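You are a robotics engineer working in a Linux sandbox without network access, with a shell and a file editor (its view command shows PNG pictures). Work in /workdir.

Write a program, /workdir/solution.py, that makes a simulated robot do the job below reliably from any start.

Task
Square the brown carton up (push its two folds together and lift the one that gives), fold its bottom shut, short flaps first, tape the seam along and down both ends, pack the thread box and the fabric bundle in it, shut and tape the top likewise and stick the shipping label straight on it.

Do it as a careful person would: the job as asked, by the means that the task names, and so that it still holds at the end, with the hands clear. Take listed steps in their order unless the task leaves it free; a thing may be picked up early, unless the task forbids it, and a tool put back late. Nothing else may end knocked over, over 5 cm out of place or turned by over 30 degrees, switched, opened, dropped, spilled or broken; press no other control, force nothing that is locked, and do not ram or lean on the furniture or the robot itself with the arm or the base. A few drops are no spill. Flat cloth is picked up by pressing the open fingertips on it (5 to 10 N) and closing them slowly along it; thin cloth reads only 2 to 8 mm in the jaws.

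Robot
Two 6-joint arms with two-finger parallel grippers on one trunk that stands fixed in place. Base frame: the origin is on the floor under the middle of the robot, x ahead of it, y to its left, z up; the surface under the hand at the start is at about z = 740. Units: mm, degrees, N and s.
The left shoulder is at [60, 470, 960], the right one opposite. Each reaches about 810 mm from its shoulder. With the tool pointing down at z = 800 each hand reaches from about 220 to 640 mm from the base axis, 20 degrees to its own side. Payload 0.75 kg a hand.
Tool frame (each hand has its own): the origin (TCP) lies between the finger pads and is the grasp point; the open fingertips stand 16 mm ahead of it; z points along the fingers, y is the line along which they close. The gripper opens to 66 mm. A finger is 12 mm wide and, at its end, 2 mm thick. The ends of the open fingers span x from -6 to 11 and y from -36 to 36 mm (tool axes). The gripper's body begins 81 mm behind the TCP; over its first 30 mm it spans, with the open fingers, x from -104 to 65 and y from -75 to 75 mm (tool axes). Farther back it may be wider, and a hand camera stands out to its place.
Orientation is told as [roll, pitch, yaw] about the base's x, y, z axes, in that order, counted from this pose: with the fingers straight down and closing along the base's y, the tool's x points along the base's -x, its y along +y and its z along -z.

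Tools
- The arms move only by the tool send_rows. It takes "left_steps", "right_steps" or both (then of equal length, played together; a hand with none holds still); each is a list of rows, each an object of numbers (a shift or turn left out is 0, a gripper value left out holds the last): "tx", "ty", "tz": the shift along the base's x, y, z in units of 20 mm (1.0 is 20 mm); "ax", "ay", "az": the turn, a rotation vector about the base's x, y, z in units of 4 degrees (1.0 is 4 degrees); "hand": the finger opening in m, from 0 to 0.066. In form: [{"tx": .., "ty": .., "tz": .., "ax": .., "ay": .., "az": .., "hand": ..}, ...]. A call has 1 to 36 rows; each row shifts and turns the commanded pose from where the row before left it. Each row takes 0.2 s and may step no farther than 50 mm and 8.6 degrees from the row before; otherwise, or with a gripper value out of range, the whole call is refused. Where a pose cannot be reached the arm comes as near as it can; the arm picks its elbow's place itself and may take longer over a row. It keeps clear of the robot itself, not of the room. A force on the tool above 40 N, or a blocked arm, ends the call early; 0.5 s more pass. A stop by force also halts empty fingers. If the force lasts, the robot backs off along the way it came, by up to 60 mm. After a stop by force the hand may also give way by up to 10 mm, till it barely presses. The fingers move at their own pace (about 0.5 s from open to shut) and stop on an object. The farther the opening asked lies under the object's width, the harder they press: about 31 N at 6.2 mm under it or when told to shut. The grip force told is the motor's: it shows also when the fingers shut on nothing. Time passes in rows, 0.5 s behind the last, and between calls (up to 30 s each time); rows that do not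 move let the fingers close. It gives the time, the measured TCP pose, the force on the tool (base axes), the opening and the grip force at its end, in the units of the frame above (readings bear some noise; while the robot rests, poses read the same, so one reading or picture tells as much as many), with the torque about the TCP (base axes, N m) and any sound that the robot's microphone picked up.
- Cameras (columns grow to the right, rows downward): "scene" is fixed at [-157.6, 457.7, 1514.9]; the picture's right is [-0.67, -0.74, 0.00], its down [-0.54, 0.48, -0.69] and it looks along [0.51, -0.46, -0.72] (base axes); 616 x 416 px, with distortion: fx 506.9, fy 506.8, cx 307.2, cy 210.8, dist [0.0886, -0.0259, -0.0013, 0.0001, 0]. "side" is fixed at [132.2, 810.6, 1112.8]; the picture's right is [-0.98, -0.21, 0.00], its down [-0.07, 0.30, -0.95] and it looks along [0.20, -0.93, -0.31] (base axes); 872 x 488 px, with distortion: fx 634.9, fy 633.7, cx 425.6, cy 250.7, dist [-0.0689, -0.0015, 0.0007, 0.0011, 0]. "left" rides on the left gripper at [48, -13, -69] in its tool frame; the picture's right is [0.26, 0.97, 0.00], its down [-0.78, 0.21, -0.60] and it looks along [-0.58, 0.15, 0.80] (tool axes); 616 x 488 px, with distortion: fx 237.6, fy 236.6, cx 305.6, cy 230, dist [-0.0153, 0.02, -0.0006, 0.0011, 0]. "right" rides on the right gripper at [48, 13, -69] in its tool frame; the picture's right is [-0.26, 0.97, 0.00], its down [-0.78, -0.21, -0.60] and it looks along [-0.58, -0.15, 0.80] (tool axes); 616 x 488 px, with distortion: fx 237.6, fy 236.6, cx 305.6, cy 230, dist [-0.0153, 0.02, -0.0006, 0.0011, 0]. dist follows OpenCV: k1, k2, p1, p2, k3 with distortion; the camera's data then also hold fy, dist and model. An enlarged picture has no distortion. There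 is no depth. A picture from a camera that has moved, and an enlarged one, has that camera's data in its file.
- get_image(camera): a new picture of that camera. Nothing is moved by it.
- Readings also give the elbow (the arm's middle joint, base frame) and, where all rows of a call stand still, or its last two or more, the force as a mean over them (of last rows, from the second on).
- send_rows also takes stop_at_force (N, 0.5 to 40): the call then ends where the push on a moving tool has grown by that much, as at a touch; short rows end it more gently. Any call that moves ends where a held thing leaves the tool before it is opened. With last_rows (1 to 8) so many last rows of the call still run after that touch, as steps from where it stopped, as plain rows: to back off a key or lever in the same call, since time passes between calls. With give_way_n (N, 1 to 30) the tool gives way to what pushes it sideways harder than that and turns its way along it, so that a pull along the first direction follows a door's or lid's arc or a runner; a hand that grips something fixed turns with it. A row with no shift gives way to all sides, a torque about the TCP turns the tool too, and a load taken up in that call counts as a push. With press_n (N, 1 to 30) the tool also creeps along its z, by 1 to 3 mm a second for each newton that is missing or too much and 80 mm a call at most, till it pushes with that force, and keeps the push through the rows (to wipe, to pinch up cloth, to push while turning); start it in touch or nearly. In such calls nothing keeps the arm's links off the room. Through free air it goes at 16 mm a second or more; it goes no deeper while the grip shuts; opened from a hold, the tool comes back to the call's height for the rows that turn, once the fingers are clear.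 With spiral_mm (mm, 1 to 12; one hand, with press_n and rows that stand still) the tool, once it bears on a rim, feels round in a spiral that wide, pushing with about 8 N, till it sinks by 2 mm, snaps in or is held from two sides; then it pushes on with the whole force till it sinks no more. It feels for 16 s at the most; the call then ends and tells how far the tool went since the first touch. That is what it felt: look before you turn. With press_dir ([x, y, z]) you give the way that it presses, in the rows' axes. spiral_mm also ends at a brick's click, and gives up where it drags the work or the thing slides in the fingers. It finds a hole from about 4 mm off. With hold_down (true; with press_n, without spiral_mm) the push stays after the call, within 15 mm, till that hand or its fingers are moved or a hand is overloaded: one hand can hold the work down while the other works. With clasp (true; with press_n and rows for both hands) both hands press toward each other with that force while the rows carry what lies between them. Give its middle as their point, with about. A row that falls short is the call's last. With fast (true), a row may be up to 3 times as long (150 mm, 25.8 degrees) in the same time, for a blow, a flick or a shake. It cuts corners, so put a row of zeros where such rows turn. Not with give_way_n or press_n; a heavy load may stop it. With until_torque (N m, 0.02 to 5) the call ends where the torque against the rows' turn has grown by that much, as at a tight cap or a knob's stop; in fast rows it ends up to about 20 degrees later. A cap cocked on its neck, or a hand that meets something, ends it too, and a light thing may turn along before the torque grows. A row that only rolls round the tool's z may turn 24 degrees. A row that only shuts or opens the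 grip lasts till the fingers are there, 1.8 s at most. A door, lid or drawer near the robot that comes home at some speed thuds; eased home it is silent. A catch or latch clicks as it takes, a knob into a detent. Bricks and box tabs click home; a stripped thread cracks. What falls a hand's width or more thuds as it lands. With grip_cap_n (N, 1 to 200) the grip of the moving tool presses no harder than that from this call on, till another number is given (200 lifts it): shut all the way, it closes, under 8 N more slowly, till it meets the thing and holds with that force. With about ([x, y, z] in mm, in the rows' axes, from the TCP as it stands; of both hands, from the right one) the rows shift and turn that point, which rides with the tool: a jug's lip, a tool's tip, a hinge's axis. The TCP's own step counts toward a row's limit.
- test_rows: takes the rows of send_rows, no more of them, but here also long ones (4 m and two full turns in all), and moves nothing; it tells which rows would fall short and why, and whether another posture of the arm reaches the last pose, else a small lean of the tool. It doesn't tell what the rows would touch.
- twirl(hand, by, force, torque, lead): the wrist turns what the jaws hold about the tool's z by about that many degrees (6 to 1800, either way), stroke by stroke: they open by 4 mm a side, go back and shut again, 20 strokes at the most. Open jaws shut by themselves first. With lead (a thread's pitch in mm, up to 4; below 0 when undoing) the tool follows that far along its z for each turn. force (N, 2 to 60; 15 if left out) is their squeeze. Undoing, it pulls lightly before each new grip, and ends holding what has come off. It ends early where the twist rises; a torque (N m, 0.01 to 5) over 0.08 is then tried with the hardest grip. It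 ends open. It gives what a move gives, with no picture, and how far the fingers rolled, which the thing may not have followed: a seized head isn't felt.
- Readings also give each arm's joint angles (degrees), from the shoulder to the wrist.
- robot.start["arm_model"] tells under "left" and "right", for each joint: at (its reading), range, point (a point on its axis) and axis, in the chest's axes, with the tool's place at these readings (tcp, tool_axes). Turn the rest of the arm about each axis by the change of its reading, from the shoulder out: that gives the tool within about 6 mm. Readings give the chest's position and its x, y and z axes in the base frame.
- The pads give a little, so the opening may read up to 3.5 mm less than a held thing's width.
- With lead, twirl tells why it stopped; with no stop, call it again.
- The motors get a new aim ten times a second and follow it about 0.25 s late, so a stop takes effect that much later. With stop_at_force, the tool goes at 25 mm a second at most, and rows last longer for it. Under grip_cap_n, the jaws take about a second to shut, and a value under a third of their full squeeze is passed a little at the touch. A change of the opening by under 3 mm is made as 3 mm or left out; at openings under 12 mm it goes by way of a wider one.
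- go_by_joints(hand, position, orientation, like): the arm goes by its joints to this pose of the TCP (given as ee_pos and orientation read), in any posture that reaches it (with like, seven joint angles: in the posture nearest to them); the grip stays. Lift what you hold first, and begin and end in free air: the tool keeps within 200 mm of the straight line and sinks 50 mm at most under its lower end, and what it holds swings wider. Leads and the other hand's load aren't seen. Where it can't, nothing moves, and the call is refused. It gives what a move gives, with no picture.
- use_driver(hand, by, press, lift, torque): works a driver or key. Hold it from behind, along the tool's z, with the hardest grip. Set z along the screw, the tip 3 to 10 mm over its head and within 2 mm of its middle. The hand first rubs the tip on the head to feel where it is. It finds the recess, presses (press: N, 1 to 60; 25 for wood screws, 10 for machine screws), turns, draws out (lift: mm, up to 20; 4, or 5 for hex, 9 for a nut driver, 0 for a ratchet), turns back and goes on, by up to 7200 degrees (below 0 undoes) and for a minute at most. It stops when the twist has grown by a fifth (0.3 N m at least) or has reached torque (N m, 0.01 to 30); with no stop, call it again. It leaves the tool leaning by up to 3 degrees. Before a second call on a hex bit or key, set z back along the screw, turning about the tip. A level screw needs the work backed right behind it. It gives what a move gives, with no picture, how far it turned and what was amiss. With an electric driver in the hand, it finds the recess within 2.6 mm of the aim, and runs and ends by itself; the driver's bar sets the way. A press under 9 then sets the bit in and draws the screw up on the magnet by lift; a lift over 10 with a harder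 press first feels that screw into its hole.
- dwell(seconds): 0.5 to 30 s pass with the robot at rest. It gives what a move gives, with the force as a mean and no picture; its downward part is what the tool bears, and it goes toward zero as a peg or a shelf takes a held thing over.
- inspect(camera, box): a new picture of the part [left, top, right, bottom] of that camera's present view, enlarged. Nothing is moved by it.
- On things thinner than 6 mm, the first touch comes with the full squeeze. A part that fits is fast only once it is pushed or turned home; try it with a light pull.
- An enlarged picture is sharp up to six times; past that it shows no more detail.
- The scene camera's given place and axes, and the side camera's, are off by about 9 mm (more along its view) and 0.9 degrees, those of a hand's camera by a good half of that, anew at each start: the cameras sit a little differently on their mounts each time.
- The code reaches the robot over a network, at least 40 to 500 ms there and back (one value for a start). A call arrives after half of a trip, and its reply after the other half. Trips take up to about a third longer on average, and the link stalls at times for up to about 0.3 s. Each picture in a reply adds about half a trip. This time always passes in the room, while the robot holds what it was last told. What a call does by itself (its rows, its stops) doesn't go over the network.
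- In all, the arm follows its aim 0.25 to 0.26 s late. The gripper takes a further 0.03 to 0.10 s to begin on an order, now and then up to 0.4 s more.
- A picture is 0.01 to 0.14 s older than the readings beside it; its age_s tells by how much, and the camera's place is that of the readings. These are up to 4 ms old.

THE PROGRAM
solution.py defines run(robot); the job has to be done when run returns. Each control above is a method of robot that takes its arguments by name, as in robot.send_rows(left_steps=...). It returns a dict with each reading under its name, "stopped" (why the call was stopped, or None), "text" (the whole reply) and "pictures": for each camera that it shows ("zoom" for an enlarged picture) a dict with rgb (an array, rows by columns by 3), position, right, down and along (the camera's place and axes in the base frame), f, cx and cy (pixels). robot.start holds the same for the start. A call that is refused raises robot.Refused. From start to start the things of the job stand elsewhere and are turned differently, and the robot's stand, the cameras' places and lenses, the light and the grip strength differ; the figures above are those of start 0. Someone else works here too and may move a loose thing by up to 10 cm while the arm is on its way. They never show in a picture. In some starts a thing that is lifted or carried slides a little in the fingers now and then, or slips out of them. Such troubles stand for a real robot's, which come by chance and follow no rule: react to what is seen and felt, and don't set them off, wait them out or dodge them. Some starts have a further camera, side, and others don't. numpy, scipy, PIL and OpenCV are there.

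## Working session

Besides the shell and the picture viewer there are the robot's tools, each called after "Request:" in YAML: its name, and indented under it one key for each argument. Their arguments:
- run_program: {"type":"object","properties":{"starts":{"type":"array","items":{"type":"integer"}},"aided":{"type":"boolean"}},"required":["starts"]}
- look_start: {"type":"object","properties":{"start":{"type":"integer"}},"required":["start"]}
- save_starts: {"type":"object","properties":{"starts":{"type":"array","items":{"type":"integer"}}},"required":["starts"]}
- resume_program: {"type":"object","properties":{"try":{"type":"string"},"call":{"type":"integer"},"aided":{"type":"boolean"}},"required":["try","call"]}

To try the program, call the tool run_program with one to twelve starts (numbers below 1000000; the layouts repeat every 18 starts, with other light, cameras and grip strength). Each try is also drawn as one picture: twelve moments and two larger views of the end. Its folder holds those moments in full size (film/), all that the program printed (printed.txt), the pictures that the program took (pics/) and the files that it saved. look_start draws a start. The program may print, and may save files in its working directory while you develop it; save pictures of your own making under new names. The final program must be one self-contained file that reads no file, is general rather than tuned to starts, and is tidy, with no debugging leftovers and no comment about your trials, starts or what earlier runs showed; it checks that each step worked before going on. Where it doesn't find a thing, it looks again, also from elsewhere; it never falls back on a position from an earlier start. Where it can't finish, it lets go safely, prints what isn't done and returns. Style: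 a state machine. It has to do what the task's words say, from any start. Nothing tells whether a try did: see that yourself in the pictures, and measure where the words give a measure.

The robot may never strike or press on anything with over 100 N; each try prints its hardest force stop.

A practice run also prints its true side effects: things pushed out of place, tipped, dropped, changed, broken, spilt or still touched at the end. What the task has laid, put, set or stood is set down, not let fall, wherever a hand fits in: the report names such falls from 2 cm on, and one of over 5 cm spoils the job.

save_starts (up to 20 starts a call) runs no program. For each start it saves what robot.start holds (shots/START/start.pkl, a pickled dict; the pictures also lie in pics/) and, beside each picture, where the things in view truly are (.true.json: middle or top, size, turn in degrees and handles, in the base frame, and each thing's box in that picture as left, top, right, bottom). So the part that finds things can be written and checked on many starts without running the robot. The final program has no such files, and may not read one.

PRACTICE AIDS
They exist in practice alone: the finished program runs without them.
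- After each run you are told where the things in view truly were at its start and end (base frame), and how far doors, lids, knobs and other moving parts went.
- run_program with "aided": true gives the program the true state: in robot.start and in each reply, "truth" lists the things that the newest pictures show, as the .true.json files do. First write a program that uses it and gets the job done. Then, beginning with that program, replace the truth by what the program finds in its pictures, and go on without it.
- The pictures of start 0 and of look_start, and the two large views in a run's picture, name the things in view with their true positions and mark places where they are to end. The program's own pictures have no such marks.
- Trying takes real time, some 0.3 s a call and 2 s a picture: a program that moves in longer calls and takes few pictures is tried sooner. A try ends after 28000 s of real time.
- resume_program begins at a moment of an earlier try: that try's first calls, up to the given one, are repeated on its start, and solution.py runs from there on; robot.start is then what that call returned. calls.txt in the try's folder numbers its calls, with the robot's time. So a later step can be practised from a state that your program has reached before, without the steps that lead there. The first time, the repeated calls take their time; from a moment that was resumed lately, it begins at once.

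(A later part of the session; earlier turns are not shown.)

```bash
cd /workdir && cat src/a_geometry.py src/b_arms.py
```

```text
from collections import Counter, namedtuple
from copy import copy
from itertools import product

import cv2
import numpy as np
from scipy.linalg import block_diag
from scipy.spatial.transform import Rotation

# ---------------------------------------------------------------- geometry

EX, EY, EZ = np.eye(3)
DOWN = np.diag([-1.0, 1.0, -1.0])  # tool axes with the fingers straight down
TABLE = 740.0
HANDS = ("left", "right")
SIDE = {"left": 1.0, "right": -1.0}


def vec(*v):
    return np.array(v, float)


def unit(v):
    return np.asarray(v, float) / np.linalg.norm(v)


def sin(degrees):
    return np.sin(np.radians(degrees))


def cos(degrees):
    return np.cos(np.radians(degrees))


def wrap(degrees, period=360.0):
    return (degrees + period / 2) % period - period / 2


def turn(v):
    """Rotation matrix of a rotation vector in degrees."""
    angle = np.linalg.norm(v)
    if angle < 1e-12:
        return np.eye(3)
    x, y, z = np.asarray(v, float) / angle
    k = np.array([[0, -z, y], [z, 0, -x], [-y, x, 0]])
    return np.eye(3) + sin(angle) * k + (1 - cos(angle)) * k @ k


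def turn_of(matrix):
    """Rotation vector, in degrees, of a rotation matrix."""
    return np.degrees(Rotation.from_matrix(matrix).as_rotvec())


def rx(a):
    return turn((a, 0, 0))


def ry(a):
    return turn((0, a, 0))


def rz(a):
    return turn((0, 0, a))


def axes(z, x=None, y=None):
    """Axes with the given z, and x or y as near to the given one as can be."""
    z = unit(z)
    if x is None:
        x = np.cross(y, z)
    x = unit(x - z * (z @ x))
    return np.column_stack([x, np.cross(z, x), z])


def heading(v):
    return float(np.degrees(np.arctan2(v[1], v[0])))


class Pose:
    """A place p and axes R; `a @ b` is pose b, given in a, seen from outside a.

    A hand's pose may also hold the push that it is to give there: a force and its moment about p.
    """

    def __init__(self, p=(0, 0, 0), R=None, push=(0, 0, 0, 0, 0, 0)):
        self.p = np.array(p, float)
        self.R = np.eye(3) if R is None else np.array(R, float)
        self.push = np.array(push, float)

    def __matmul__(self, other):
        return Pose(self.p + self.R @ other.p, self.R @ other.R)

    def __call__(self, points):
        return self.p + np.asarray(points, float) @ self.R.T

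    def inv(self):
        return Pose(-self.R.T @ self.p, self.R.T)

    def shifted(self, v):
        return Pose(self.p + v, self.R, self.push)

    def pushing(self, force, point=None):
        lever = np.zeros(3) if point is None else point - self.p
        return Pose(self.p, self.R, np.r_[force, np.cross(lever, force)])

    def turned(self, v, about=None):
        about = self.p if about is None else about
        return Pose(about + turn(v) @ (self.p - about), turn(v) @ self.R)

    def toward(self, other, share):
        spin = turn(share * turn_of(other.R @ self.R.T))
        return Pose(self.p + share * (other.p - self.p), spin @ self.R, self.push + share * (other.push - self.push))

    def gap(self, other):
        """Distance and angle to another pose."""
        return np.linalg.norm(other.p - self.p), np.linalg.norm(turn_of(other.R @ self.R.T))

    @property
    def yaw(self):
        return heading(self.R[:, 0])


def flat_pose(x, y, yaw, z=TABLE):
    return Pose((x, y, z), rz(yaw))


def block(low, high):
    """The eight corners of a box."""
    return np.array([(x, y, z) for x in (low[0], high[0]) for y in (low[1], high[1])
                     for z in (low[2], high[2])], float)
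# ---------------------------------------------------------------- arms

TIP = 16.0        # fingertips ahead of the TCP
WIDE = 66.0       # widest opening
FOREARM, WRIST = 300.0, 199.7
UPPER_ARM = vec(60, 0, 300)
LINK_TO_TOOL = np.array([[0, 0, 1.0], [0, 1, 0], [-1, 0, 0]])
STIFFNESS = vec(145, 210, 430, 55, 60, 22)  # N m per radian
JOINT_RANGE = np.array([[-175, 175], [-104, 70], [2, 178], [-175, 175], [-105, 126], [-175, 175.0]])

HAND_OUTLINE = np.vstack([block(*part) for part in (
    ((-28, -75, -106), (25, 75, -84)), ((-25, -28, -210), (25, 28, -150)), ((-104, -22, -128), (-62, 22, -81)),
    ((44, -22, -84), (65, 22, -64)), ((-14, -60, -45), (18, 60, -45)), ((-5, -36, 0), (5, 36, TIP)))])
HAND_BALLS = np.array([(0, 0, -10), (0, 45, -92), (0, -45, -92), (-75, 0, -105), (40, 0, -80), (0, 0, -170)])
BALL = 37.0           # the radius of these balls, which fill the hand
CLUTTER = TABLE + 80  # all that lies about is lower than this


class Trouble(Exception):
    """A step did not come out as it should."""


def shoulder(hand):
    return vec(60, 470 * SIDE[hand], 960)


def links(hand, q):
    """Axes of the upper arm, the forearm and the hand at the joint angles q."""
    s = -SIDE[hand]
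    upper = rz(s * q[0]) @ ry(q[1])
    fore = upper @ ry(q[2] - 90)
    return upper, fore, fore @ rx(s * q[3]) @ ry(q[4]) @ rx(s * q[5])


def forward(hand, q):
    """Tool pose at the joint angles q."""
    upper, fore, link = links(hand, q)
    p = shoulder(hand) + upper @ UPPER_ARM + fore[:, 0] * FOREARM + link[:, 0] * WRIST
    return Pose(p, link @ LINK_TO_TOOL)


def inverse(hand, pose):
    """Joint angles for a tool pose (elbow up, wrist bent forward), or None out of reach."""
    s = -SIDE[hand]
    link = pose.R @ LINK_TO_TOOL.T
    wrist = pose.p - WRIST * link[:, 0] - shoulder(hand)
    out, span, upper = np.hypot(*wrist[:2]), np.linalg.norm(wrist), np.linalg.norm(UPPER_ARM)
    bend = (upper ** 2 + span ** 2 - FOREARM ** 2) / (2 * upper * span)
    if abs(bend) > 1:
        return None
    rise = np.degrees(np.arctan2(wrist[2], out) + np.arccos(bend))
    lean = 90 - rise - np.degrees(np.arctan2(UPPER_ARM[0], UPPER_ARM[2]))
    pitch = -heading((out - upper * cos(rise), wrist[2] - upper * sin(rise)))
    m = (rz(heading(wrist)) @ ry(pitch)).T @ link
    return vec(s * heading(wrist), lean, pitch - lean + 90, s * heading((-m[2, 0], m[1, 0])),
               np.degrees(np.arccos(np.clip(m[0, 0], -1, 1))), s * heading((m[0, 2], m[0, 1])))


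def skew(hand, q, offsets):
    """Where the tool is, seen from where it is read, if the joints truly stand by these offsets beyond q."""
    return forward(hand, q).inv() @ forward(hand, q + offsets)


def ease(hand, pose):
    """Degrees to spare at the tightest joint, a stretched arm and a straight wrist included."""
    q = inverse(hand, pose)
    if q is None:
        return -90.0
    return float(min((q - JOINT_RANGE[:, 0]).min(), (JOINT_RANGE[:, 1] - q).min(), q[4] - 8, q[2] - 18))


def easiest(hand, way, holds, enough=15.0):
    """The first of the holds with which the hand follows a thing's way with ease, else the best."""
    return max(holds, key=lambda hold: min(enough, *(ease(hand, pose @ hold) for pose in way)))


def slack(hand, q, trend):
    """By how much the soft joints must be told beyond q: their sag, and their friction along the trend."""
    upper, fore, link = links(hand, np.r_[0, q[1:]])
    load = (upper @ UPPER_ARM)[0] / 300 + 0.55 * fore[0, 0] + 0.15 * link[0, 0]
    sag = vec(0, -1.32 * load, -0.3 * fore[0, 0], 0, 0, 0)
    return sag + 0.9 * trend * vec(0.17, 0.42 + 0.67 * abs(load), 0.42, 0.24, 0.28, 0.17)


def strain(hand, q, push):
    """By how much the joints must be told beyond q for the tool to give a push."""
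    s = -SIDE[hand]
    upper, fore, link = links(hand, q)
    from_wrist = WRIST * link[:, 0]
    from_elbow = from_wrist + FOREARM * fore[:, 0]
    levers = [from_elbow + upper @ UPPER_ARM] * 2 + [from_elbow] + [from_wrist] * 3
    hinges = [s * EZ, upper[:, 1], upper[:, 1], s * fore[:, 0], (fore @ rx(s * q[3]))[:, 1], s * link[:, 0]]
    torques = np.sum(hinges * (np.cross(levers, push[:3]) + push[3:]), axis=1) / 1000
    return np.degrees(torques / STIFFNESS)


def tool(point, R, at=(0, 0, TIP)):
    """The tool pose with axes R that has its own point `at` (the fingertips' middle) at `point`."""
    return Pose(np.asarray(point, float) - R @ np.asarray(at, float), R)


def leaning(toward, angle, camera):
    """Tool axes, fingers down, with the wrist leaning toward one side and the camera on another."""
    return axes(-unit(toward) * sin(angle) - EZ * cos(angle), x=camera)


def line(start, goal, count):
    return [start.toward(goal, (i + 1) / count) for i in range(count)]


def rows_for(start, goal, step=25.0, spin=6.0):
    distance, angle = start.gap(goal)
    return int(np.ceil(max(distance / step, angle / spin, np.linalg.norm((goal.push - start.push)[:3]) / 2.5)))


def sweep(hand, start, goal):
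    """The poses from start to goal with the joints turning evenly; None if either is out of reach."""
    a, b = inverse(hand, start), inverse(hand, goal)
    if a is None or b is None:
        return None
    probe = [forward(hand, a + (b - a) * i / 12) for i in range(13)]
    gaps = np.array([p.gap(q) for p, q in zip(probe, probe[1:])]).max(0) * 12
    count = 1 + int(max(gaps[0] / 38, gaps[1] / 7.5))
    return [forward(hand, a + (b - a) * (i + 1) / count) for i in range(count)]


def room_between(paths):
    """The least gap between the hands on two paths that are played together."""
    rows = range(max(map(len, paths.values())))
    a, b = (np.array([path[min(i, len(path) - 1)](HAND_BALLS) for i in rows]) for path in paths.values())
    return np.linalg.norm(a[:, :, None] - b[:, None], axis=3).min() - 2 * BALL


class Drive:
    """Turns the poses wanted of one hand into the poses that it has to be told."""

    def __init__(self, hand):
        self.hand = hand
        self.weight, self.weight_at, self.offsets = 0.0, np.zeros(3), np.zeros(6)
        self.told = self.bias = self.give = self.q = self.trend = None

    def restart(self, reading):
        self.told, self.bias, self.give = reading, Pose(), Pose()
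        self.q, self.trend = inverse(self.hand, reading), np.zeros(6)

    def follow(self, pose):
        q = inverse(self.hand, pose)
        if q is not None:
            q = q - self.offsets
            strained = q + strain(self.hand, q, pose.push + pose.pushing(self.weight * EZ, pose(self.weight_at)).push)
            change = wrap(strained - (strained if self.q is None else self.q))
            moved = np.abs(change) > 0.2
            self.trend = np.where(moved, np.sign(change), self.trend)
            self.q = strained - np.where(moved, 0, change)
            told = strained + slack(self.hand, q, self.trend)
            self.give = pose.inv() @ forward(self.hand, told)
        led = pose @ self.give
        return Pose(led.p + self.bias.p, led.R @ self.bias.R)

    def learn(self, pose):
        """The hand, free of touch, has come to this pose for what it was told."""
        self.q, self.bias = None, Pose()
        plain = self.follow(pose)
        self.bias = Pose(self.told.p - plain.p, plain.R.T @ self.told.R)


class Arms:
    """Moves both arms; keeps where the hands are (at) and the poses last wanted (aim)."""

    def __init__(self, robot):
        self.robot = robot
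        self.reading, self.at, self.force, self.opening, self.joints = {}, {}, {}, {}, {}
        self.drives = {h: Drive(h) for h in HANDS}
        self.sounds = []
        self.obstacle = Pose(), np.zeros(3)  # the carton: its place on the table, and how far it reaches from there
        self.read(robot.start)
        self.aim = dict(self.at)
        for h, drive in self.drives.items():
            drive.restart(self.reading[h])
            drive.told = drive.follow(self.at[h])

    def read(self, reply):
        self.reply = reply
        self.sounds += str(reply.get("heard") or "").replace(",", " ").split()
        for hand in HANDS:
            angles = Rotation.from_euler("xyz", reply[hand + "_orientation"], degrees=True)
            self.reading[hand] = Pose(reply[hand + "_ee_pos"], angles.as_matrix() @ DOWN)
            self.force[hand] = vec(*reply[hand + "_ft_force"])
            self.opening[hand] = reply[hand + "_grip_width"]
            self.joints[hand] = np.delete(reply[hand + "_joint angles"], 2)
            self.at[hand] = self.reading[hand] @ skew(hand, self.joints[hand], self.drives[hand].offsets)

    def correct(self, hand, offsets):
        """From now on the joints are taken to stand by these offsets beyond their readings. Nothing moves."""
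        drive, aim = self.drives[hand], self.aim[hand]
        change = skew(hand, self.joints[hand] + drive.offsets, offsets - drive.offsets)
        drive.offsets, self.at[hand] = offsets, self.at[hand] @ change
        self.aim[hand] = Pose((aim @ change).p, aim.R @ change.R, aim.push)

    def tip(self, hand):
        return self.at[hand]((0, 0, TIP))

    def lead(self, hand):
        """How far the wanted place lies from the one that is read."""
        return self.aim[hand].p - self.at[hand].p

    def carry(self, hand, weight, at=(0, 0, 0)):
        """From now on the hand bears this weight at this point of its own."""
        self.drives[hand].weight, self.drives[hand].weight_at = weight, np.asarray(at, float)

    def play(self, paths, grips=None, **options):
        """Runs a row or more for each pose of the paths. Returns whether all rows ran."""
        grips = grips or {}
        rows = {h: [] for h in paths}
        longest = max(map(len, paths.values()))
        for poses in zip(*(path + path[-1:] * (longest - len(path)) for path in paths.values())):
            legs = {h: (self.drives[h].told, self.drives[h].follow(p)) for h, p in zip(paths, poses)}
            parts = 1 + int(max(max(d / 49, a / 8.4) for d, a in (a.gap(b) for a, b in legs.values())))
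            for h, (before, after) in legs.items():
                step = np.r_[(after.p - before.p) / 20, turn_of(after.R @ before.R.T) / 4] / parts
                row = dict(zip(("tx", "ty", "tz", "ax", "ay", "az"), step.tolist()))
                if h in grips:
                    row["hand"] = float(np.clip(grips[h], 0, WIDE)) / 1000
                rows[h] += [row] * parts
                self.drives[h].told = after
        self.aim.update({h: path[-1] for h, path in paths.items()})
        for first in range(0, len(next(iter(rows.values()))), 36):
            self.read(self.robot.send_rows(**{h + "_steps": r[first:first + 36] for h, r in rows.items()}, **options))
            if self.reply["stopped"] or any("out of reach" in key for key in self.reply):
                self.aim = dict(self.at)
                for h in HANDS:
                    self.drives[h].restart(self.reading[h])
                if "left the tool" in (self.reply["stopped"] or ""):
                    raise Trouble("a thing slipped out of the fingers")
                return False
        return True

    def move(self, goals, step=25.0, spin=6.0, rows=1, grips=None, **options):
        """Takes the hands together, on straight lines, through their poses (one or a list each)."""
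        goals = {h: g if isinstance(g, list) else [g] for h, g in goals.items()}
        paths = {h: [self.aim[h]] for h in goals}
        for leg in zip(*goals.values()):
            count = max(rows, *(rows_for(paths[h][-1], goal, step, spin) for h, goal in zip(goals, leg)))
            for h, goal in zip(goals, leg):
                paths[h] += line(paths[h][-1], goal, count)
        return self.play({h: p[1:] for h, p in paths.items()}, grips, **options)

    def shift(self, shifts, **options):
        return self.move({h: self.aim[h].shifted(v) for h, v in shifts.items()}, **options)

    def grip(self, grips, rows=4, **options):
        return self.move({h: self.aim[h] for h in grips}, rows=rows, grips=grips, **options)

    def swing(self, goals, grips=None):
        """Takes the hands through free air with their joints turning evenly."""
        paths = {h: sweep(h, self.aim[h], goal) for h, goal in goals.items()}
        return self.play(paths, grips) if all(paths.values()) else self.move(goals, grips=grips)

    def room_from_carton(self, poses):
        """How near a hand comes to the carton at these poses."""
        place, reach = self.obstacle
        beyond = np.abs(place.inv()(np.vstack([pose(HAND_OUTLINE) for pose in poses]))) - reach
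        return np.min(np.linalg.norm(np.maximum(beyond, 0), axis=1) + np.minimum(beyond.max(axis=1), 0))

    def clearance(self, poses):
        """How near a hand comes, at these poses, to the carton or to what lies about."""
        return min(self.room_from_carton(poses), *(pose(HAND_OUTLINE)[:, 2].min() - CLUTTER for pose in poses))

    def route(self, hand, goal, margin):
        """A way to the goal: straight up, across and straight down, no higher than it has to be."""
        start, best = Pose(self.aim[hand].p, self.aim[hand].R), None
        for up, down in sorted(product(range(0, 201, 40), repeat=2), key=sum):
            high, over = start.shifted(up * EZ), goal.shifted(down * EZ)
            across = sweep(hand, high, over)
            if across and min(ease(hand, high) if up else 1, ease(hand, over) if down else 1) > 0:
                room = self.clearance([high] + across)
                if best is None or room > best[0] + 2:
                    best = room, line(start, high, up // 20) + across + [over] + line(over, goal, down // 20)
                if room > margin:
                    break
        if best is None:
            raise Trouble("the %s hand cannot get there" % hand)
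        return best[1]

    def travel(self, goals, grips=None, margin=20.0):
        """Takes the hands to free places, clear of the carton and of each other, and settles them there."""
        for _ in range(3):
            paths = {h: self.route(h, goal, margin) for h, goal in goals.items()}
            if len(paths) > 1:
                timings = [{**paths, h: [self.aim[h]] * wait + paths[h]} for wait in (0, 4, 8, 16) for h in HANDS]
                paths = max(timings, key=lambda timing: min(round(room_between(timing)), 35))
            if self.play(paths, grips):
                return self.settle(goals)
            self.shift({h: 25 * EZ for h in goals})
            self.settle(goals)
        raise Trouble("the way is blocked")

    def settle(self, hands, within=3.0):
        """In free air: learns what is left of the joints' give and corrects for it."""
        goals = {h: self.aim[h] for h in hands}
        for _ in range(2):
            off = {h: g for h, g in goals.items() if max(g.gap(self.at[h]) * vec(1, 2.5)) > within}
            for h in off:
                self.drives[h].learn(self.at[h])
                self.aim[h] = self.at[h]
            if not off or not self.move(off, rows=2, step=12):
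                return

    def feel(self, ways, reach, step=3.0):
        """Steps each hand along its way till it stays behind, and aims it there. Returns whether all did."""
        ways = dict(ways)
        for _ in range(int(reach / step)):
            before = dict(self.at)
            if not self.shift({h: step * way for h, way in ways.items()}):
                return False
            for h, way in list(ways.items()):
                if (self.at[h].p - before[h].p) @ way < 0.45 * step and self.lead(h) @ way > 0.6 * step:
                    self.aim[h] = self.aim[h].shifted(-(self.lead(h) @ way) * way)
                    del ways[h]
            if not ways:
                return True
        return False
```

```bash
cd /workdir && cat src/c_things.py src/e_eyes.py; sed -n 120,140p dev/te.py; sed -n 1,60p dev/xl.py
```

```text
# ---------------------------------------------------------------- the things of the job

CARD = 3.5                      # thickness of the carton's board
HALF = vec(105, 75)             # half the inner length and width
HEIGHT = 101.0                  # of the walls
FLAP = 76.0
# A standing carton's frame has its origin level with the upper hinges, x along the seam and away from the robot.
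# Each upper flap: its turn about z, the hinge's distance and height, half its length.
FLAPS = {"left": (0, 75, 0, 102), "right": (180, 75, 0, 102), "far": (-90, 105, -4, 72), "near": (90, 105, -4, 72)}


def flap(name, angle):
    """A flap's frame: x along its hinge, y out through it, z to its edge. It is upright at 0 and shut at 90."""
    spin, out, height, _ = FLAPS[name]
    return Pose(R=rz(spin)) @ Pose((0, out, height), rx(angle))


# The tape gun's frame has its origin in its middle, x along the handle to the nose and z up as it lies.
ROLLER = vec(141.5, -50.5, 0)
ROLLER_RADIUS = 12.0
HUB = vec(36, 9.5, 26)  # the top of the roll's red middle
GUN_PITCH = 54.5  # by which it tips in the hand as it is lifted
GUN_WEIGHT, GUN_BALANCE = 4.0, vec(20, 0, 0)
NOSE_DOWN = np.array([[0, 1.0, 0], [0, 0, -1], [-1, 0, 0]])  # its axes, upright over the seam, in the carton's frame

LABEL = vec(114, 76)  # its frame has its origin in its middle and x from the end that stands out of the feeder


# What a camera is to find is given as flat, convex faces: an array of faces by corners by coordinates.

def box_faces(low, high):
    return block(low, high)[[[0, 1, 3, 2], [4, 6, 7, 5], [0, 4, 5, 1], [2, 3, 7, 6], [1, 5, 7, 3]]]


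def carton_faces(wall, upper, lower=0.0):
    """The standing carton with its short walls at this angle to the long ones, and its flaps at these angles."""
    slant, faces = vec(cos(wall), sin(wall), 0), []
    for (spin, _, height, half), angle in zip(FLAPS.values(), upper):
        long, side = height == 0, cos(spin) - sin(spin)
        along, out = (EX, side * EY) if long else (slant, side * vec(sin(wall), -cos(wall), 0))
        middle = side * (HALF[1] * slant if long else HALF[0] * EX) - HEIGHT / 2 * EZ
        spans = [(middle + CARD / 2 * out + HEIGHT / 2 * EZ, -HEIGHT * EZ, half + 4.5)]
        for up, bend in ((EZ, angle), (-EZ, lower)):
            root = middle + (HEIGHT / 2 + height) * up + CARD / 2 * (cos(bend) * out + sin(bend) * up)
            spans.append((root, FLAP * (cos(bend) * up - sin(bend) * out), half))
        faces += [[root - width * along, root + width * along, root + span + width * along, root + span - width * along]
                  for root, span, width in spans]
    return np.array(faces)


def lying_faces(wall):
    """The open carton on a long wall: its frame has its origin under that wall's middle and x along the bore."""
    wall = max(wall, 0)
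    middle = Pose((-HEIGHT / 2, -HALF[1] * cos(wall), CARD + HALF[1] * sin(wall)), axes(-EX, x=-EY))
    return middle(carton_faces(wall, np.zeros(4)))


def tipped_faces(*flaps):
    """The carton on a short wall: its frame has its origin in its middle and x toward the taped bottom."""
    return Pose(-HEIGHT / 2 * EX, axes(-EX, x=EZ))(carton_faces(90, flaps, 90))


def gun_faces():
    """The gun's red parts: its handle and the hub of its roll."""
    handle = box_faces((-153, -27, -16), (-23, -7, 14))
    return np.vstack([handle[:, [0, 1, 2, 3] + [3] * 16], [HUB + [36 * rz(angle) @ EX for angle in range(0, 360, 18)]]])


def web_faces():
    """The tape where it comes to the gun's roller and runs round it."""
    path = [ROLLER[:2] + (ROLLER_RADIUS + 1) * vec(cos(a), sin(a)) for a in np.linspace(-145, 40, 8)]
    path.insert(0, path[0] + (-23, 33))
    return np.array([[(*a, -24), (*a, 24), (*b, 24), (*b, -24)] for a, b in zip(path, path[1:])])


def label_faces():
    return box_faces((*-LABEL / 2, 0), (*LABEL / 2, 0))[4:]


def label_slope(tilt):
    """The frame of a label that stands on one end and leans by this angle, seen from the table under its middle."""
    return Pose(LABEL[0] / 2 * sin(tilt) * EZ, ry(-tilt))


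def finger_faces(opening, back=36.0):
    """Both fingers, from their tips so far back, in the tool's frame."""
    tip = [(x, y, TIP) for x in (-3.3, 7.4) for y in (0, 2)]
    base = [(x, y, TIP - back) for x in (-3.3 - 0.16 * back, 7.4 + 0.25 * back) for y in (0, 2 + 0.35 * back)]
    finger = (np.array(base + tip) + (0, opening / 2, 0))[[[0, 1, 5, 4], [2, 3, 7, 6], [0, 2, 6, 4], [1, 3, 7, 5]]]
    return np.vstack([finger, finger * (1, -1, 1)])


class Shape:
    """A thing that stands on the table, told by values: its x, y and yaw, then the angles of its hinges.

    own(*angles) gives its faces in its own frame, which is at this height. The angles are mostly near one of the
    usual sets, by about their spreads; those with a range may be anywhere in it.
    """

    def __init__(self, own, height, colour, period=180, usual=((),), spreads=(), ranges=()):
        self.own, self.height, self.colour, self.period, self.usual = own, height, colour, period, usual
        self.spreads, self.ranges = vec(20, 20, 10, *spreads), dict(ranges)

    def pose(self, values):
        return flat_pose(*values[:3], self.height)

    def faces(self, values):
        return self.pose(values)(self.own(*values[3:]))


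def standing(height, lower):
    usual = [(90, 0, 0, 0, 0), (90, -22, -32, -5, -5), (90, -22, -32, 76, 76), (90, 53, 53, 80, 80), (90, 90, 90, 90, 90)]
    return Shape(lambda wall, *flaps: carton_faces(wall, flaps, lower), height, "brown", 180, usual, (3, 10, 10, 10, 10),
                 dict.fromkeys(range(4, 8), range(-42, 91, 6)))


STANCES = {
    "lying": Shape(lying_faces, TABLE, "brown", 180, [(0,), (22,), (55,), (88,)], [12], {3: range(0, 101, 10)}),
    "bottom": standing(TABLE + FLAP - 1 + HEIGHT, 0),
    "tipped": Shape(tipped_faces, TABLE + CARD + HALF[0], "brown", 360, [(0, 0, 0, 0)], [4] * 4),
    "top": standing(TABLE + CARD + HEIGHT, 90)}
TALLEST = {"lying": 160, "bottom": 256, "tipped": 220, "top": 184}
THINGS = {
    "thread box": Shape(lambda: box_faces((-62.5, -26, 0), (62.5, 26, 44)), TABLE, "teal"),
    "fabric bundle": Shape(lambda: np.vstack([box_faces((x, -27, 31), (x + 46, 27, 38)) for x in (-65, 19)]), TABLE, "red"),
    "tape gun": Shape(gun_faces, TABLE + 29, "red", 360),
    "label": Shape(label_faces, TABLE + 75, "white")}
FALLEN_LABEL = Shape(lambda tilt: label_slope(tilt)(label_faces()), TABLE, "white", 360, [(25,), (43,)], [8])
STUCK_LABEL = Shape(label_faces, TABLE + 2 * CARD + HEIGHT, "white")
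Held = namedtuple("Held", "faces colour spreads")  # a thing that rides with a hand: its faces in the tool's frame
# ---------------------------------------------------------------- looking

MIDDLE = vec(410, -15, 830)  # of the space in front of the robot
CARTON_VANTAGES = ((138, 55, 430), (160, 62, 430), (110, 50, 410), (150, 42, 420))  # azimuth, elevation, distance
SIDE_VANTAGES = (((410, 330), 175, 470), ((580, 340), 170, 430), ((330, 300), 150, 400), ((500, 200), 140, 420), ((520, 450), 195, 420))


def search(shapes, views, middle, reach):
    """The best fit of any of the shapes within reach of a place on the table."""
    fits = []
    for shape in shapes:
        yaws = np.arange(0, shape.period, 10.0) - 130
        for usual in shape.usual:
            places = candidates(shape.faces(np.r_[0, 0, 0, usual]), views, shape.colour, middle[:2] - reach, middle[:2] + reach,
                                yaws, shape.period // 180 + 1 if usual else 8)
            fits += [Fit(shape, np.r_[place, usual], views) for place in places]
    return max((fit.refined() for fit in sorted(fits, key=lambda fit: -fit.merit)[:3]), key=lambda fit: fit.merit)


def shows_tape(fit, index, spots):
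    """Which of these spots of a standing carton are redder, for their brightness, than the board beside them in a fit's view."""
    across = vec(-10, 0, 10, -56, -46, 46, 56)[:, None, None] * EY
    view, seen_from = fit.views[index], fit.cameras[index].inv() @ fit.shape.pose(fit.values)
    tint = sample(view.shades, view.project(seen_from(spots + across))) @ (1 / 3, 0, 1)
    return np.median(tint[:3], axis=0) - np.median(tint[3:], axis=0) > 0.06


class Eyes:
    """Finds things with the hands' cameras, and learns the arms' errors from each find."""

    def __init__(self, robot, arms):
        self.robot, self.arms, self.calibration = robot, arms, Calibration()
        self.seen = {}  # the newest fit of each thing

    def view(self, hand):
        picture = self.robot.get_image(camera=hand)["pictures"][hand]
        opening, seats = self.arms.opening[hand], self.calibration.seats[hand]
        if opening > WIDE - 2 and len(seats) < 5:
            view = View(picture, hand, opening, self.arms.joints[hand], self.calibration)
            fingers = Held(lambda _: finger_faces(opening), "black", np.zeros(0))
            fits = [Fit(fingers, np.zeros(0), [view.seen_from(mount_of(hand).shifted(shift), (6, 0.01))])
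                    for shift in np.vstack([np.zeros(3), 7 * np.eye(3), -7 * np.eye(3)])]
            best = max(fits, key=lambda fit: fit.merit)
            if best.found > 0.6:
                seats.append(best.cameras[0].p)
        return View(picture, hand, opening, self.arms.joints[hand], self.calibration)

    def views_from(self, hands, target, azimuth, elevation, distance):
        self.arms.travel({h: vantage(target, SIDE[h] * azimuth, elevation, distance) for h in hands}, dict.fromkeys(hands, WIDE))
        return [self.view(h) for h in hands]

    def pose(self, name):
        return self.seen[name].shape.pose(self.seen[name].values)

    def accept(self, name, fit):
        """Keeps a fit and what it has shown of the arms."""
        errors = slice(len(fit.values), len(fit.values) + 18)
        self.calibration.learn(fit.change[errors], fit.covariance[errors, errors])
        for hand in HANDS:
            self.arms.correct(hand, self.calibration.of(hand)[:6])
        self.seen[name] = fit
        if name == "carton":
            place = flat_pose(*fit.values[:3])
            corners = place.inv()(fit.shape.faces(fit.values)).reshape(-1, 3)
            middle = (corners.min(axis=0) + corners.max(axis=0)) * (0.5, 0.5, 0)
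            self.arms.obstacle = place @ Pose(middle), corners.max(axis=0) - middle + 2
        return self.pose(name)

    def carton(self, stances, possible, hands):
        """Finds the carton in one of the stances, or else in any possible one, and tells in which."""
        place = self.pose("carton").p if "carton" in self.seen else MIDDLE
        self.arms.obstacle = flat_pose(*place[:2], 0), vec(190, 215, max(TALLEST[stance] for stance in stances))
        for attempt, angles in enumerate(CARTON_VANTAGES):
            views = self.views_from(hands, MIDDLE, *angles)
            known = "carton" in self.seen and not attempt
            fit = search([STANCES[s] for s in (stances if attempt < 2 else possible)], views, place, 140 if known else 230)
            if fit.found > 0.72 - 0.04 * attempt and fit.in_sight() > 0.5:
                self.accept("carton", fit)
                return next(stance for stance, shape in STANCES.items() if shape is fit.shape)
        raise Trouble("the carton is not to be seen")

    def thing(self, name, hand, closely=True):
        """Finds a thing on a hand's side of the table."""
        shape = THINGS[name]
        places = [(vec(x, SIDE[hand] * y, shape.height), azimuth, distance) for (x, y), azimuth, distance in SIDE_VANTAGES]
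        if name in self.seen:
            places.insert(0, (self.pose(name).p, None, 330))
        for attempt in range(8):
            if not places:
                break
            target, azimuth, distance = places.pop(0)
            near = azimuth is None
            if near:
                azimuth = 180 + SIDE[hand] * heading(target - shoulder(hand))
                target = target - rz(SIDE[hand] * (azimuth - 180)) @ (30, 0, 0)
            if ease(hand, vantage(target, SIDE[hand] * azimuth, 60, distance)) > 0:
                fit = search([shape], self.views_from([hand], target, azimuth, 60, distance), target, 150 if near else 300)
                if fit.found > 0.62 and fit.in_sight() > 0.7:
                    pose = self.accept(name, fit)
                    if near or not closely or np.linalg.norm(pose.p - target) < 60:
                        return pose
                    places.insert(0, (pose.p, None, 330))
                    closely = False
        raise Trouble("the %s is not to be seen" % name)

    def label_fallen(self):
        """Looks at the label from two sides. Tells whether it has come off its feeder and leans on that."""
        target = self.pose("label").p * (1, 1, 0) + (-30, 0, TABLE + 50)
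        views = [self.views_from(["left"], target, azimuth, 50, 300)[0] for azimuth in (145, 205)]
        fit = search([THINGS["label"], FALLEN_LABEL], views, target, 150)
        if fit.shape is FALLEN_LABEL and fit.found > 0.55:
            self.accept("label", fit)
            return True
        return False

    def again(self, name, hands):
        """Looks at a thing from where the hands are. Gives its pose, or None if it is not seen near where it was."""
        last, views = self.seen[name], [self.view(h) for h in hands]
        fit = max((Fit(last.shape, last.values, views, reaches, trust=2.5) for reaches in ((12, 8, 5, 4, 3), (34, 24, 16, 10, 6, 4, 3))),
                  key=lambda fit: fit.merit)
        return self.accept(name, fit) if fit.found > 0.55 else None

    def shows_inside(self, name):
        """Whether a thing's colour is seen through the mouth of the carton as it was last found."""
        fit, pixels = self.seen["carton"], 0
        mouth = self.pose("carton")(box_faces((*-HALF, 0), (*HALF, 0))[4:])
        for view, camera in zip(fit.views, fit.cameras):
            pixels += np.sum(view.paint(camera.inv()(mouth)) * (view.colours[THINGS[name].colour] > 0.6))
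        return pixels > 60

    def seam_taped(self):
        """Which share of the seam shows tape on the carton as it was last found."""
        fit, seam = self.seen["carton"], [(x, 0, CARD) for x in range(-95, 96, 10)]
        return np.any([shows_tape(fit, index, seam) for index in range(len(fit.views))], axis=0).mean()

    def ends_taped(self):
        """Whether tape runs down both ends. The left camera has seen the near one; the right one goes to see the far one."""
        near, box = self.seen["carton"], self.pose("carton")
        target = box((HALF[0] - 20, 0, -30))
        azimuth = next((a for a in (50, 60, 70) if ease("right", vantage(target, box.yaw - a, 40, 260)) > 15), 80)
        far = Fit(near.shape, near.values, self.views_from(["right"], target, azimuth - box.yaw, 40, 260))
        return all(shows_tape(fit, 0, [(end * (HALF[0] + CARD), 0, -depth) for depth in (16, 22, 28)]).mean() > 0.5
                   for fit, end in ((near, -1), (far, 1)))

    def stuck_label(self):
        """The label's pose on the carton as it was last found, or None if it is not seen on it."""
        fit, box = self.seen["carton"], self.pose("carton")
        views = [view.seen_from(camera) for view, camera in zip(fit.views, fit.cameras)]
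        label = max((Fit(STUCK_LABEL, np.r_[box((x, y, 0))[:2], box.yaw], views) for x in (-25, 0, 25) for y in (0, 30)),
                    key=lambda fit: fit.merit)
        pose = STUCK_LABEL.pose(label.values)
        return pose if label.found > 0.6 and (np.abs(box.inv()(pose.p))[:2] < HALF).all() else None

    def gun_hold(self):
        """The right tool's pose in the frame of the tape gun that it holds."""
        view = self.view("right")
        view = view.seen_from(view.mount)
        held = Held(lambda v: gun_hold(v[0], (v[1], -18, v[2])).inv()(gun_faces()), "red", vec(2.5, 10, 2.5))
        best = max((Fit(held, vec(GUN_PITCH, along, 0), [view]) for along in (-66, -54)), key=lambda fit: fit.merit)
        if best.found < 0.5:
            raise Trouble("the tape gun does not sit in the hand as it should")
        return gun_hold(best.values[0], (best.values[1], -18, best.values[2]))

    def gun_error(self, box, gun):
        """By how much, in the shut carton's axes, the left camera sees the gun's roller off from where it is taken to be."""
        view, faces = self.view("left"), box(carton_faces(90, [90] * 4))
        carton = max((Fit(Held(lambda _: faces, "brown", np.zeros(0)), np.zeros(0), [view.seen_from(view.camera, (12, 3))], reaches)
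                      for reaches in ((22, 16, 12, 8, 5, 4, 3), (45, 34, 24, 16, 10, 6, 4, 3))), key=lambda fit: fit.merit)
        if carton.found < 0.45:
            return None
        view, warmth = view.seen_from(carton.cameras[0], (0.1, 0.05)), view.shades[..., 1]
        board = np.median(warmth[view.paint(view.camera.inv()(faces)) * view.colours["brown"] > 0.6])
        view.colours, view.hidden = {"orange": ramp(warmth - board, 0.15, 0.4)}, {"orange": view.hidden["white"]}
        web = Held(lambda v: gun.turned(box.R @ v[3:], gun(ROLLER)).shifted(box.R @ v[:3])(web_faces()), "orange", vec(12, 15, 6, 3, 1, 3))
        roller = max((Fit(web, vec(x, y, 0, 0, 0, 0), [view], (24, 16, 10, 6, 4, 3)) for x in (-8, 8) for y in (-15, 0, 15)),
                     key=lambda fit: fit.merit)
        return roller.values[:3] if roller.found > 0.55 else None
            exec(src,globals()); run2(robot)
        else: _run(robot)
        print('RETURNED')
    except Stop: print('STOPPED')
    except Exception: print(traceback.format_exc()[-900:])
"""exploration helpers (dev only)"""
import numpy as np, cv2, json
from scipy.spatial.transform import Rotation as Rot
np.set_printoptions(precision=1,suppress=True,linewidth=160)
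R0=np.diag([-1.,1,-1])
def rpy2R(o): return Rot.from_euler('xyz',o,degrees=True).as_matrix()@R0
def R2rpy(R): return Rot.from_matrix(R@R0).as_euler('xyz',degrees=True)
def rv(v): return Rot.from_rotvec(np.radians(np.array(v,float))).as_matrix()
def unit(v): v=np.array(v,float); return v/np.linalg.norm(v)
def frame(z,y=None,x=None):
    z=unit(z)
    if y is not None:
        y=np.array(y,float); y=unit(y-z*(y@z)); x=np.cross(y,z)
    else:
        x=np.array(x,float); x=unit(x-z*(x@z)); y=np.cross(z,x)
    return np.c_[x,y,z]
class X:
    def __init__(s,robot,cmd=None):
        s.r=robot; s.last=robot.start
        s.cmd={h:[np.array(s.last[h+'_ee_pos'],float),rpy2R(s.last[h+'_orientation'])] for h in('left','right')}
        if cmd: s.cmd=cmd
    def pose(s,h): return np.array(s.last[h+'_ee_pos'],float),rpy2R(s.last[h+'_orientation'])
    def show(s,tag=''):
        o=s.last
        for h in('left','right'):
            print(tag,h[0],'t',o.get('t'),'p',o[h+'_ee_pos'],'cmd',s.cmd[h][0],'o',o[h+'_orientation'],R2rpy(s.cmd[h][1]),'F',o[h+'_ft_force'],'g',o[h+'_grip_width'],o[h+'_grasp_force'],o['stopped'] or '')
    def rows(s,h,p,R,n,hand=None):
        p0,Ra=s.cmd[h]
        p=p0 if p is None else np.array(p,float); R=Ra if R is None else R
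        d=(p-p0)/n/20; w=np.degrees(Rot.from_matrix(R@Ra.T).as_rotvec())/n/4
        row=dict(tx=d[0],ty=d[1],tz=d[2],ax=w[0],ay=w[1],az=w[2])
        row={k:float(v) for k,v in row.items()}
        if hand is not None: row['hand']=hand/1000
        s.cmd[h]=[p,R]
        return [dict(row) for _ in range(n)]
    def need(s,h,p,R,step,turn):
        p0,Ra=s.cmd[h]
        a=0 if p is None else np.linalg.norm(np.array(p)-p0)/step
        b=0 if R is None else np.degrees(Rot.from_matrix(R@Ra.T).magnitude())/turn
        return max(1,int(np.ceil(max(a,b))))
    def move(s,left=None,right=None,step=30,turn=6,n=None,quiet=False,**kw):
        t={h:(tuple(v)+(None,None))[:3] for h,v in(('left',left),('right',right)) if v is not None}
        n=n or max(s.need(h,v[0],v[1],step,turn) for h,v in t.items())
        rows={h:s.rows(h,v[0],v[1],n,v[2]) for h,v in t.items()}
        for i in range(0,n,36):
            s.last=s.r.send_rows(**{h+'_steps':v[i:i+36] for h,v in rows.items()},**kw)
            if s.last['stopped']: break
        if not quiet: s.show()
        return s.last
    def truth(s,cam='scene',names=None):
        o=s.r.get_image(camera=cam)
        for t in o.get('truth',[]):
            if names is None or any(n in t['name'] for n in names):
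                print('   T',t['name'].replace('brown carton','C'),{k:v for k,v in t.items() if k in('centre','top','yaw','tilt','now','pivot')})
        return o
def project(pic,P):
    d=np.atleast_2d(np.array(P,float))-pic['position']
    u=d@pic['right']/(d@pic['along']); v=d@pic['down']/(d@pic['along'])
    if 'dist' in pic:
        k1,k2,p1,p2,k3=pic['dist']; r2=u*u+v*v; g=1+k1*r2+k2*r2*r2+k3*r2**3
```

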